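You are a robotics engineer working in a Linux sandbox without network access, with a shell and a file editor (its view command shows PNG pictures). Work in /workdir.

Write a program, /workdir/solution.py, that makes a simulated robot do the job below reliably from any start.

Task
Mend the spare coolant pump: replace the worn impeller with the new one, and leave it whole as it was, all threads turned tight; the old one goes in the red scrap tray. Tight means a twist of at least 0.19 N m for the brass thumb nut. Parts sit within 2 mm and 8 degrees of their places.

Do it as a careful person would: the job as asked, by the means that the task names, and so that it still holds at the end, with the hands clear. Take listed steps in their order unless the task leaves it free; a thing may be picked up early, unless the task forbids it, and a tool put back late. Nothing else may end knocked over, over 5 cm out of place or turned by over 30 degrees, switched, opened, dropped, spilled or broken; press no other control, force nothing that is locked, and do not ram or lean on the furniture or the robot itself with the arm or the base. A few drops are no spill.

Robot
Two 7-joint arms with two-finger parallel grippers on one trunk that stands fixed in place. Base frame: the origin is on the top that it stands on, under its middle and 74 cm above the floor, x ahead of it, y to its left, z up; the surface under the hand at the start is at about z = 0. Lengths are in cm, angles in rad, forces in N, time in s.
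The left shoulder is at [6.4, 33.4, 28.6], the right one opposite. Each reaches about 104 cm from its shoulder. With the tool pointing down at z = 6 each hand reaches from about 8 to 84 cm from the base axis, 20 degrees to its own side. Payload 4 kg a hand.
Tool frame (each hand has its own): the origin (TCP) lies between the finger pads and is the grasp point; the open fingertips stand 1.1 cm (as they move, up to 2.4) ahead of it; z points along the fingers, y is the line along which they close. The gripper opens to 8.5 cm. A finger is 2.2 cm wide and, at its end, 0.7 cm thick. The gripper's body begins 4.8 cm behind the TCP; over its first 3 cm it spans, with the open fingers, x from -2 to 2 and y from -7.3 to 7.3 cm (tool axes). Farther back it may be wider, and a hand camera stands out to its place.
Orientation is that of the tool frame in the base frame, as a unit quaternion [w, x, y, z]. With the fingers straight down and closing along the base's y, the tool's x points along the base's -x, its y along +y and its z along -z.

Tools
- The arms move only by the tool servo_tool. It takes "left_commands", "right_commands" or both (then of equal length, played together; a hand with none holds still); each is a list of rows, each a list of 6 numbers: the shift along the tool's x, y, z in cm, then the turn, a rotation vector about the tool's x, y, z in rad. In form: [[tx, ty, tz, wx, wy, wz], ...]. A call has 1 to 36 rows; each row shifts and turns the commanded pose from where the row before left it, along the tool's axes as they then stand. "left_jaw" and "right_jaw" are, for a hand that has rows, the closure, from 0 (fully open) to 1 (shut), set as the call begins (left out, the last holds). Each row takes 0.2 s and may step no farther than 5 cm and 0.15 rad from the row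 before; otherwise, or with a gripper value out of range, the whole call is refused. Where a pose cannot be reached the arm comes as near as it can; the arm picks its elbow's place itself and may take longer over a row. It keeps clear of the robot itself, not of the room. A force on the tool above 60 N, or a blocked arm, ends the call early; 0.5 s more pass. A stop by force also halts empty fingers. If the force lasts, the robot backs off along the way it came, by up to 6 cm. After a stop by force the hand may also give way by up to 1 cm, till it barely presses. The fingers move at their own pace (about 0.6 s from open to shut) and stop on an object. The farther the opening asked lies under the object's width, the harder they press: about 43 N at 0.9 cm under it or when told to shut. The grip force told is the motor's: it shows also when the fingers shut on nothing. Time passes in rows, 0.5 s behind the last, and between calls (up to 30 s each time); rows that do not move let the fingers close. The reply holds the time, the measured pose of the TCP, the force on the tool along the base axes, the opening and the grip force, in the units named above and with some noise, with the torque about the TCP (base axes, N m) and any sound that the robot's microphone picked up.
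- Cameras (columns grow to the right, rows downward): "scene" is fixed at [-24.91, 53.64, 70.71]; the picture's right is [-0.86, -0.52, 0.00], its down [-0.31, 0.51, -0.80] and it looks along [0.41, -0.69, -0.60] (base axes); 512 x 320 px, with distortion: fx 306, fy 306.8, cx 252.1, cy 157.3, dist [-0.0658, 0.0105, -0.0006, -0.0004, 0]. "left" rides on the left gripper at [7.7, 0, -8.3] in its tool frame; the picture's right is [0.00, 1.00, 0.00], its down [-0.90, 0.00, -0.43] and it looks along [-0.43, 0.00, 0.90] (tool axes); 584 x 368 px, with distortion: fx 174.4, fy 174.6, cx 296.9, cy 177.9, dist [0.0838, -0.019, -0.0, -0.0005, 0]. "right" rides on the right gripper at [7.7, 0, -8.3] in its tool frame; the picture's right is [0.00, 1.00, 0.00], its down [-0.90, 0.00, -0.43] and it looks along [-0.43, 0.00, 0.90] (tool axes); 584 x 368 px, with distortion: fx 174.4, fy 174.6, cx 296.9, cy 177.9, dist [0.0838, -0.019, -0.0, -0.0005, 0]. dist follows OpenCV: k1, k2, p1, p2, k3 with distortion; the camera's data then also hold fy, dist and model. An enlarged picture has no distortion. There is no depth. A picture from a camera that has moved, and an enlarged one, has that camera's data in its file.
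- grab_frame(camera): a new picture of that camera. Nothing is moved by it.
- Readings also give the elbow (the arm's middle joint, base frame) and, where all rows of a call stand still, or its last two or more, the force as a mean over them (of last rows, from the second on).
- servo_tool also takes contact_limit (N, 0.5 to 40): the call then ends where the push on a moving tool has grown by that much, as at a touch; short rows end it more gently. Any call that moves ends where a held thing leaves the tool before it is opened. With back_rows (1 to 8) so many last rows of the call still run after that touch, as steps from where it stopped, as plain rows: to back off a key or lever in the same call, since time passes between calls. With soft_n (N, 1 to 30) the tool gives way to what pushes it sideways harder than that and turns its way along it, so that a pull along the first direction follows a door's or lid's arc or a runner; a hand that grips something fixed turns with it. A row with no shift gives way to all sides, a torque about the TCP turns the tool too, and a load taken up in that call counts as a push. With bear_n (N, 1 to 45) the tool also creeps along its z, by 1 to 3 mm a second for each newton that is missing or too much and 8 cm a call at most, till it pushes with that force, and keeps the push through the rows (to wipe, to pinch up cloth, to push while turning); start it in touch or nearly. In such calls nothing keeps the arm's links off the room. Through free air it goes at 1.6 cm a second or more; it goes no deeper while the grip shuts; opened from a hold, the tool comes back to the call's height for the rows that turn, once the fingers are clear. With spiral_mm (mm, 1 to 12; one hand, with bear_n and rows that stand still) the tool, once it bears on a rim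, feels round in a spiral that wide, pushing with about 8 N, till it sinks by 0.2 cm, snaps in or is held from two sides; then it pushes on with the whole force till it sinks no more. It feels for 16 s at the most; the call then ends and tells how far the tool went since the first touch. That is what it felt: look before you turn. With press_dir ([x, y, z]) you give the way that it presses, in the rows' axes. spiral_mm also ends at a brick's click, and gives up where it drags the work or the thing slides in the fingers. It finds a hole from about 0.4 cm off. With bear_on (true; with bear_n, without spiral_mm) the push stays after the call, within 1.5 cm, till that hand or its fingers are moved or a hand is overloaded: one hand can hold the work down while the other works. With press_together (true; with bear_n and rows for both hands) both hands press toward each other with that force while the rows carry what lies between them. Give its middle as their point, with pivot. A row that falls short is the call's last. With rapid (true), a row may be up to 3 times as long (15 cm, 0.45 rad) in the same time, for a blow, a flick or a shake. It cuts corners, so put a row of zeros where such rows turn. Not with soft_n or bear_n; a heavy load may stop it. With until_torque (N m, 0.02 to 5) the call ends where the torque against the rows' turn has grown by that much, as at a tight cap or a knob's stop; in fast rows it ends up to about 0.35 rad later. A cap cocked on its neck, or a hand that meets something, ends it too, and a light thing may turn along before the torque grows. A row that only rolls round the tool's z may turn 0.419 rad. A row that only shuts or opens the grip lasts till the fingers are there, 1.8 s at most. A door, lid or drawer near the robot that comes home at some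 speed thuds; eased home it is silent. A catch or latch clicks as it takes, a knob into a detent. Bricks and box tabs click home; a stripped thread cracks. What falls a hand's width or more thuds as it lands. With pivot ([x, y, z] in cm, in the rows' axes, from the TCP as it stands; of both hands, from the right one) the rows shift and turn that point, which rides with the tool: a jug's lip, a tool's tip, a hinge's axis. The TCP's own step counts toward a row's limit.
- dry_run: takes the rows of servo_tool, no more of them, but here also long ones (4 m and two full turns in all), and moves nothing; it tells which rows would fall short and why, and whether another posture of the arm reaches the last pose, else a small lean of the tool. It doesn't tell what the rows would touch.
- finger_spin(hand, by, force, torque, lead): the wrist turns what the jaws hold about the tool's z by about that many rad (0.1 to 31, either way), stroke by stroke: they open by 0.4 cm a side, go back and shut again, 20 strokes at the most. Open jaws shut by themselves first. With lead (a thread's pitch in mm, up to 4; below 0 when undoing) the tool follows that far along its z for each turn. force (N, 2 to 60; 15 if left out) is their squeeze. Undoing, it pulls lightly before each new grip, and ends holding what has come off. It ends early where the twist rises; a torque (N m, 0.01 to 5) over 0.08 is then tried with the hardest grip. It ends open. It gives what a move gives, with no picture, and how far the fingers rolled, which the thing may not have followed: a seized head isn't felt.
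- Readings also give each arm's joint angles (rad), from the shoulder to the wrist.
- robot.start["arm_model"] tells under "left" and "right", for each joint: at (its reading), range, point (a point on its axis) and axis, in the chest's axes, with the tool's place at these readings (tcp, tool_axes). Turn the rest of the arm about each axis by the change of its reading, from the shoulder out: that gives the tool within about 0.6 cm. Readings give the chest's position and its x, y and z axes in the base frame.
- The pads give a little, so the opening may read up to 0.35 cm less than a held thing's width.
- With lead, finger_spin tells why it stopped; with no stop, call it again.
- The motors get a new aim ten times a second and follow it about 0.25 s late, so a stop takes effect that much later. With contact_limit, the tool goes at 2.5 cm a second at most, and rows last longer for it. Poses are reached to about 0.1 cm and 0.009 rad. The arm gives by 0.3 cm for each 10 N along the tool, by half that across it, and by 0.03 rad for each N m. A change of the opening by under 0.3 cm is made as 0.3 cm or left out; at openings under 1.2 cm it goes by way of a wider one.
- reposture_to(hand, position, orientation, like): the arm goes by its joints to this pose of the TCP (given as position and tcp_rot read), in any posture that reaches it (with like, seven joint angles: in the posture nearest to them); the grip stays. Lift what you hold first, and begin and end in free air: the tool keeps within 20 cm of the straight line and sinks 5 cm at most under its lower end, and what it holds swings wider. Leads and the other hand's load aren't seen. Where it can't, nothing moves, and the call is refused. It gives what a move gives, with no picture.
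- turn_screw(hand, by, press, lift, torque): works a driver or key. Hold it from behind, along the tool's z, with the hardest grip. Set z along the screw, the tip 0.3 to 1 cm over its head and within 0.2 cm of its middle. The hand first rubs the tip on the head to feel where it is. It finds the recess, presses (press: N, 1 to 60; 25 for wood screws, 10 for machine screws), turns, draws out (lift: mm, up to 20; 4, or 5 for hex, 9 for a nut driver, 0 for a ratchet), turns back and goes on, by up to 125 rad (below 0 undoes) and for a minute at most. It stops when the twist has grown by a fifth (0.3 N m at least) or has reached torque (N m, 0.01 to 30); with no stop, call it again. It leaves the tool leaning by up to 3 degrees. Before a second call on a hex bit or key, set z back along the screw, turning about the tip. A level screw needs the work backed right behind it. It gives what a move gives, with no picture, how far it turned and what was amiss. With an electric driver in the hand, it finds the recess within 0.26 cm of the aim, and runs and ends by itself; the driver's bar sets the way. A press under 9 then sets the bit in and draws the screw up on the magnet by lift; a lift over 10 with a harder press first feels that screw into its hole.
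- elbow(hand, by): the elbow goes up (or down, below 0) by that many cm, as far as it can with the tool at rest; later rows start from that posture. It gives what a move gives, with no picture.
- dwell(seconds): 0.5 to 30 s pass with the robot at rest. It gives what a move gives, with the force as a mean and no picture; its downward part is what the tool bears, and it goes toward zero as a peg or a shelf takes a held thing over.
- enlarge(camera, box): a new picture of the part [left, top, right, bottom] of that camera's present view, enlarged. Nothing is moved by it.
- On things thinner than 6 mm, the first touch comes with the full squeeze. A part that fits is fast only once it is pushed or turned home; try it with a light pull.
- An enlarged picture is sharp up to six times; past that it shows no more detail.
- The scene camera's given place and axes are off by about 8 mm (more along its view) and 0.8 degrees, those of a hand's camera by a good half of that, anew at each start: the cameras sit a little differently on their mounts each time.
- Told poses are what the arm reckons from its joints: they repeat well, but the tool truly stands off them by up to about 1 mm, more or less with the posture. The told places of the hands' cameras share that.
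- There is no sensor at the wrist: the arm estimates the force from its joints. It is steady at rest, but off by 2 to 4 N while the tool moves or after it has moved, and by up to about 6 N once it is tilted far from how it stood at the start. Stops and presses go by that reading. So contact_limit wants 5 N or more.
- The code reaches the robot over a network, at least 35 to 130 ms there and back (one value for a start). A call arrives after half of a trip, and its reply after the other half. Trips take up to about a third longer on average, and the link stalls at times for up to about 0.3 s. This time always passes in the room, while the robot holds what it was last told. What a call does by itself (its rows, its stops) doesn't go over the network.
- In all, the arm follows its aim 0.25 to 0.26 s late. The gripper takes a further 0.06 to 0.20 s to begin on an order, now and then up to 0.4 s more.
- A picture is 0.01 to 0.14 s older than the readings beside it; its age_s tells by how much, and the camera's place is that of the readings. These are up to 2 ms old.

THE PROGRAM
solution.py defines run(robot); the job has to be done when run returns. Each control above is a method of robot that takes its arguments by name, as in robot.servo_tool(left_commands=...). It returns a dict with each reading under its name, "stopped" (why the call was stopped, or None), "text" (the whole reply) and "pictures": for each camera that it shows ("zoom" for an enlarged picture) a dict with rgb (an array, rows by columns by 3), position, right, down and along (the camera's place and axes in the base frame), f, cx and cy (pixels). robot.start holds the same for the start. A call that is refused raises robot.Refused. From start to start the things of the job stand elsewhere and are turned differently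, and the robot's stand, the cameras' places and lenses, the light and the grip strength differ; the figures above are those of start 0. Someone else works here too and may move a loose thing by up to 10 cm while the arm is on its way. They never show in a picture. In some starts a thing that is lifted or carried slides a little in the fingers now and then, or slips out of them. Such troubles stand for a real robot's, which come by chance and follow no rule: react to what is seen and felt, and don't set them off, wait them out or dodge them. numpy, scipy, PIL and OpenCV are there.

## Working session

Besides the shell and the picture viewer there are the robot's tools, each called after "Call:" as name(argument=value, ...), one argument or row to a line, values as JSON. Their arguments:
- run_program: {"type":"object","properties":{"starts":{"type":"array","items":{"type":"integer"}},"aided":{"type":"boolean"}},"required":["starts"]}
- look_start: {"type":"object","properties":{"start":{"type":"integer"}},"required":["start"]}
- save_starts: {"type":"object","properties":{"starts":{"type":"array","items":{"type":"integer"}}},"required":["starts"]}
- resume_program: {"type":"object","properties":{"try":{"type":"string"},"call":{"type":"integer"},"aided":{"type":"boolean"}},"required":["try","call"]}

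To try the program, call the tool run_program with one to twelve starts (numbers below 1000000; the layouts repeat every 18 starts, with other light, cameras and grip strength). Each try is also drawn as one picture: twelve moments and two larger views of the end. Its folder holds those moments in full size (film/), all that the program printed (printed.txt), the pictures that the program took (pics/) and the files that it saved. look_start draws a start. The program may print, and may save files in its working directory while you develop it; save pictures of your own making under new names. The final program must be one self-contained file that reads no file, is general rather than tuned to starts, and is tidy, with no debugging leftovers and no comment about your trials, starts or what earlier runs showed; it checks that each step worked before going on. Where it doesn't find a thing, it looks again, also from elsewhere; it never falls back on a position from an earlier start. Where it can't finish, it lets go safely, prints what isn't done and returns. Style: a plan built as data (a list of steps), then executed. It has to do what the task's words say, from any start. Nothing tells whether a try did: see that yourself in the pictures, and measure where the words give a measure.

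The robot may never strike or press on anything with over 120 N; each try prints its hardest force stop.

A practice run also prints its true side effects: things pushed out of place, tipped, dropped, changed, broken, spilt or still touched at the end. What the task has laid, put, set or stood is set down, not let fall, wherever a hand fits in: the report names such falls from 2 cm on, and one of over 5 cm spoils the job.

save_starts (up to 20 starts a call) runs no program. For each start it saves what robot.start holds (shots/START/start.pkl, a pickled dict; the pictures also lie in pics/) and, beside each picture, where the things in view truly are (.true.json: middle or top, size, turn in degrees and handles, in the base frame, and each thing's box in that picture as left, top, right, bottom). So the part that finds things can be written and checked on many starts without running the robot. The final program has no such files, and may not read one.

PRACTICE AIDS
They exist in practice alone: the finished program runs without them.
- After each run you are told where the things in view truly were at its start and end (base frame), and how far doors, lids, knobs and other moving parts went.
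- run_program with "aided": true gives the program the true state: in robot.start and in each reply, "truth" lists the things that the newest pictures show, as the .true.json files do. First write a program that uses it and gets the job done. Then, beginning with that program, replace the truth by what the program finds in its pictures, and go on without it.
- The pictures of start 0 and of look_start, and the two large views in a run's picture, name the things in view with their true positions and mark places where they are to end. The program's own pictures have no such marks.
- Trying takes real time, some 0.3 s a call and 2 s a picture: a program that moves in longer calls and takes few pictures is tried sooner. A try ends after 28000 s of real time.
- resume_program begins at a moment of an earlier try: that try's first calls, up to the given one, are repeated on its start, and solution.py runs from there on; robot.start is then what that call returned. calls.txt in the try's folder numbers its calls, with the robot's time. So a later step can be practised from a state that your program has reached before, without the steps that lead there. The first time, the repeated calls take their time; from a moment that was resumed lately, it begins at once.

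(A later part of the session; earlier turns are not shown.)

View /tmp/m.png

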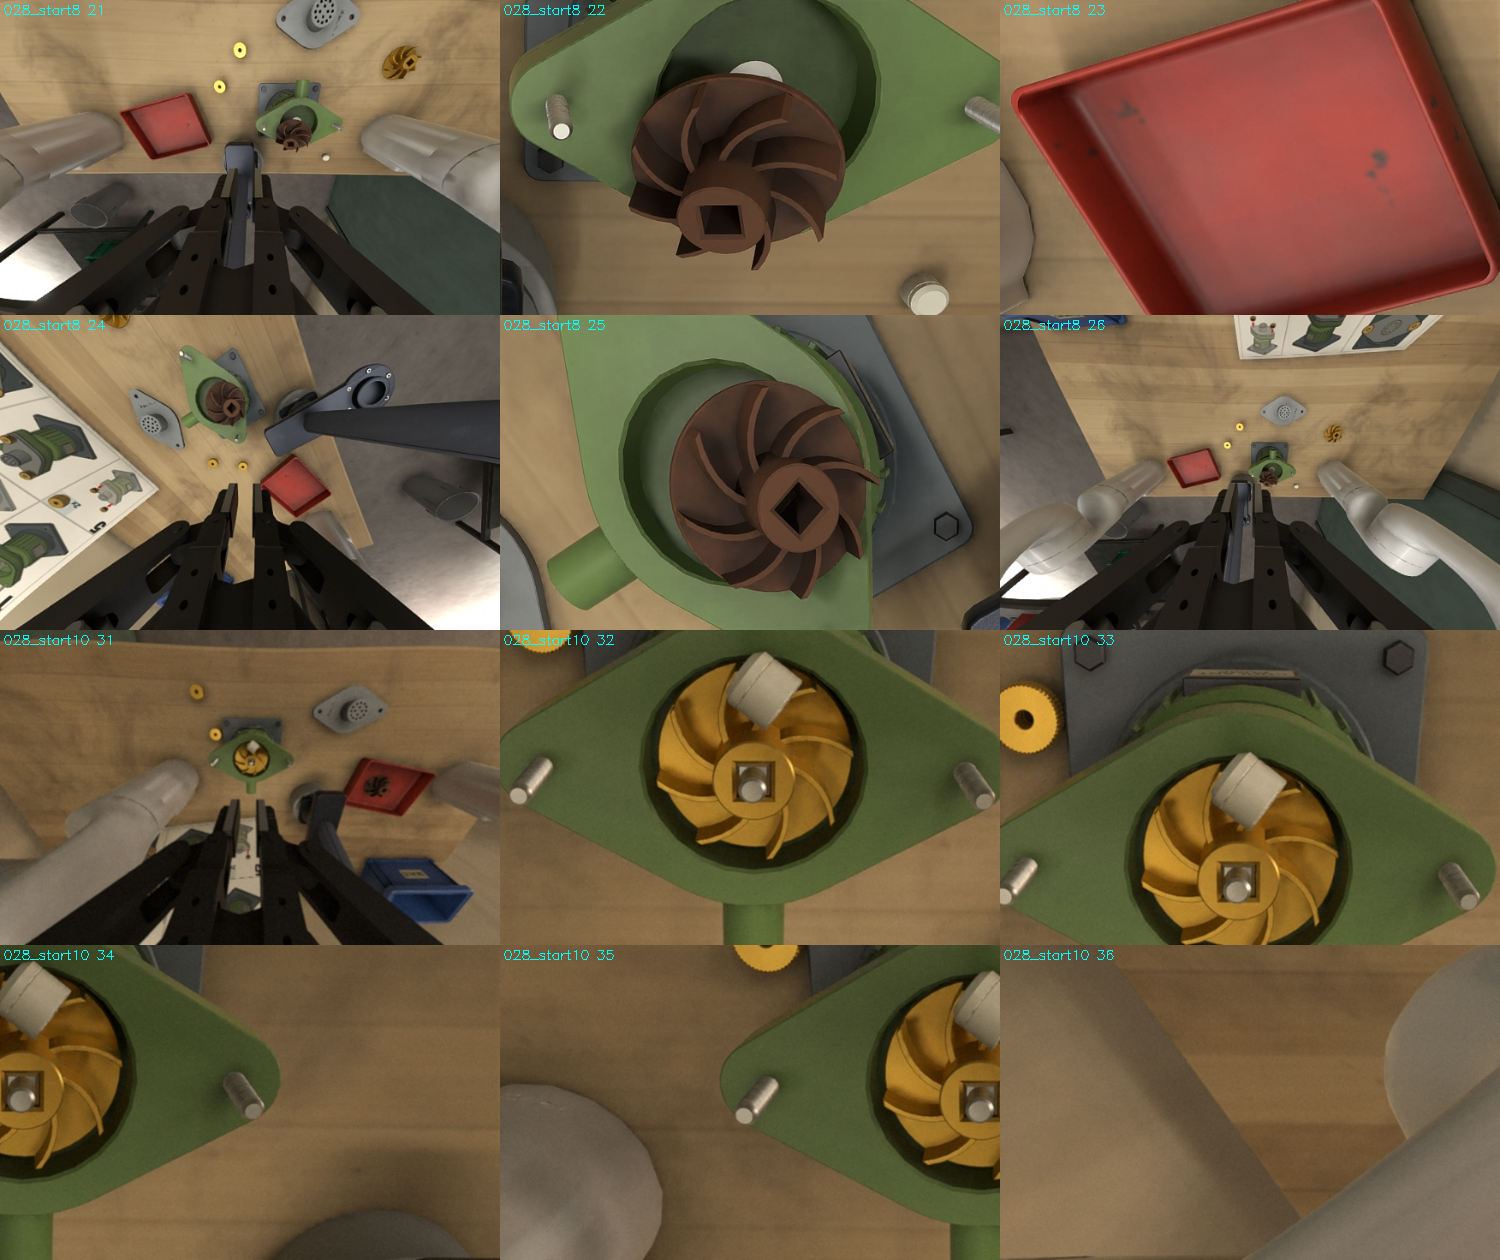

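```bash
cd /workdir && for r in runs/028_* runs/025_*; do echo "--- $r: $(grep -c ' dry ' $r/log.txt) short dry runs"; grep 'inspect.*None true' $r/log.txt | head -2 | cut -c1-120; grep -B1 '    held' $r/log.txt | grep locate | sed -E 's/ +/ /g; s/locate ([a-z]+)_edges .* (t[0-9.]+) sup/\1 \2/' | tr '\n' '|' ; echo; done
```

```text
--- runs/028_start1: 0 short dry runs
 impeller t0.3 0.90 d [-0.03 0. 0.02]| cap t0.4 0.99 d [-0. -0.03 -0.01]| cover t0.2 0.85 d [ 0.11 -0.02 0.02]| nut t0.3 0.90 d [-0. 0. -0.02]| nut t0.3 0.96 d [-0.05 -0.04 -0.02]|
--- runs/028_start10: 0 short dry runs
    inspect cap None true [([16.1, 14.8, 11.5], 167.0, 100)]
    inspect cap None true [([16.1, 14.8, 11.5], 167.0, 100)]
 impeller t0.1 0.88 d [ 0.05 -0.03 0.02]|
--- runs/028_start11: 0 short dry runs
 impeller t0.2 0.90 d [-0. 0.08 0. ]| cap t0.2 0.97 d [-0.05 0.02 0.02]| cover t0.1 0.88 d [ 0. -0.05 0.01]| nut t0.3 0.90 d [-0.05 -0. -0.02]| nut t0.2 0.86 d [-0.03 -0.02 -0.01]|
--- runs/028_start13: 150 short dry runs
 impeller t0.4 0.86 d [-0.01 -0. -0.01]| cap t0.4 0.99 d [ 0.04 0. -0.03]| cover t0.1 0.97 d [ 0.02 0.02 -0.05]| nut t0.3 0.91 d [ 0.01 -0.03 -0.03]| nut t0.3 0.92 d [-0.01 0.05 -0.01]|
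--- runs/028_start16: 272 short dry runs

--- runs/028_start2: 0 short dry runs
 impeller t0.2 0.80 d [ 0. -0.04 -0.01]| cap t0.1 0.95 d [-0.01 0. -0.01]| cover t0.1 0.85 d [ 0.04 -0.08 -0. ]| nut t0.2 0.96 d [-0.03 -0.09 -0.02]| nut t0.1 0.93 d [-0.05 0.01 -0.01]|
--- runs/028_start3: 0 short dry runs
    inspect new impeller None true [([25.8, -10.8, 1.3], 50.0, 0)]
 impeller t0.2 0.84 d [ 0.03 -0.01 -0.03]| cap t0.3 0.93 d [-0.04 0. -0.02]| cover t0.1 0.96 d [ 0. -0. -0.04]| nut t0.3 0.93 d [-0. -0. -0.03]| nut t0.4 0.90 d [ 0.01 -0.03 -0.02]|
--- runs/028_start4: 0 short dry runs
 impeller t0.1 0.93 d [0.02 0.03 0.05]| cap t0.3 0.97 d [-0.01 0.01 0.02]| cover t0.1 0.98 d [0. 0.01 0.03]| nut t0.1 0.87 d [-0.03 -0.09 0.01]| nut t0.2 0.93 d [-0.04 0.01 -0. ]|
--- runs/028_start5: 28 short dry runs
    inspect new impeller None true [([18.1, -29.4, 1.3], -167.0, 0)]
    inspect new impeller None true [([10.7, -23.5, 1.3], -169.0, 0)]
 impeller t0.2 0.83 d [-0.03 -0.04 0.02]| cap t0.2 0.94 d [-0.04 -0.07 -0.01]| cover t0.1 0.99 d [ 0.01 0.04 -0. ]| nut t0.1 0.92 d [-0.03 0.02 -0.01]| nut t0.1 0.97 d [-0.03 0. -0. ]|
--- runs/028_start6: 9 short dry runs

--- runs/028_start8: 0 short dry runs
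    inspect worn impeller None true [([9.6, -8.6, 13.3], -79.0, 27)]
    inspect worn impeller None true [([9.6, -8.6, 13.3], -79.0, 27)]

--- runs/028_start9: 0 short dry runs
 impeller t0.1 0.84 d [ 0.03 -0. 0.01]| cap t0.2 0.91 d [-0.01 -0.02 -0. ]| cover t0.1 0.97 d [ 0.04 -0.01 0.01]| nut t0.4 0.94 d [-0.06 -0.08 0. ]| nut t0.0 0.98 d [-0.02 -0. 0. ]|
--- runs/025_start0: 0 short dry runs
 impeller t0.4 0.89 d [ 0. 0.02 -0.01]| cap t0.3 0.96 d [-0.03 -0.06 -0.01]| cover t0.1 0.96 d [ 0.01 0.03 -0.02]| nut t0.0 0.91 d [-0.03 0. -0.01]| nut t0.3 0.90 d [-0.02 0.02 -0.01]|
--- runs/025_start1: 211 short dry runs

--- runs/025_start12: 12 short dry runs
 impeller t0.5 0.89 d [ 0.02 -0.03 0.01]| cap t0.3 0.91 d [-0.03 -0.05 0. ]| cover t0.3 0.88 d [ 0. -0.02 -0.02]| nut t0.2 0.88 d [ 0.02 -0.03 -0.01]| nut t0.2 0.91 d [-0.06 0.01 -0.02]|
--- runs/025_start7: 0 short dry runs
 impeller t0.1 0.80 d [0.04 0.04 0.02]| cap t0.5 0.96 d [-0.01 0.07 0.01]| cover t0.3 0.98 d [ 0.04 0.06 -0.01]| nut t0.2 0.91 d [-0.03 -0.05 -0.01]| nut t0.3 0.93 d [ 0.06 -0.02 -0.01]|
```

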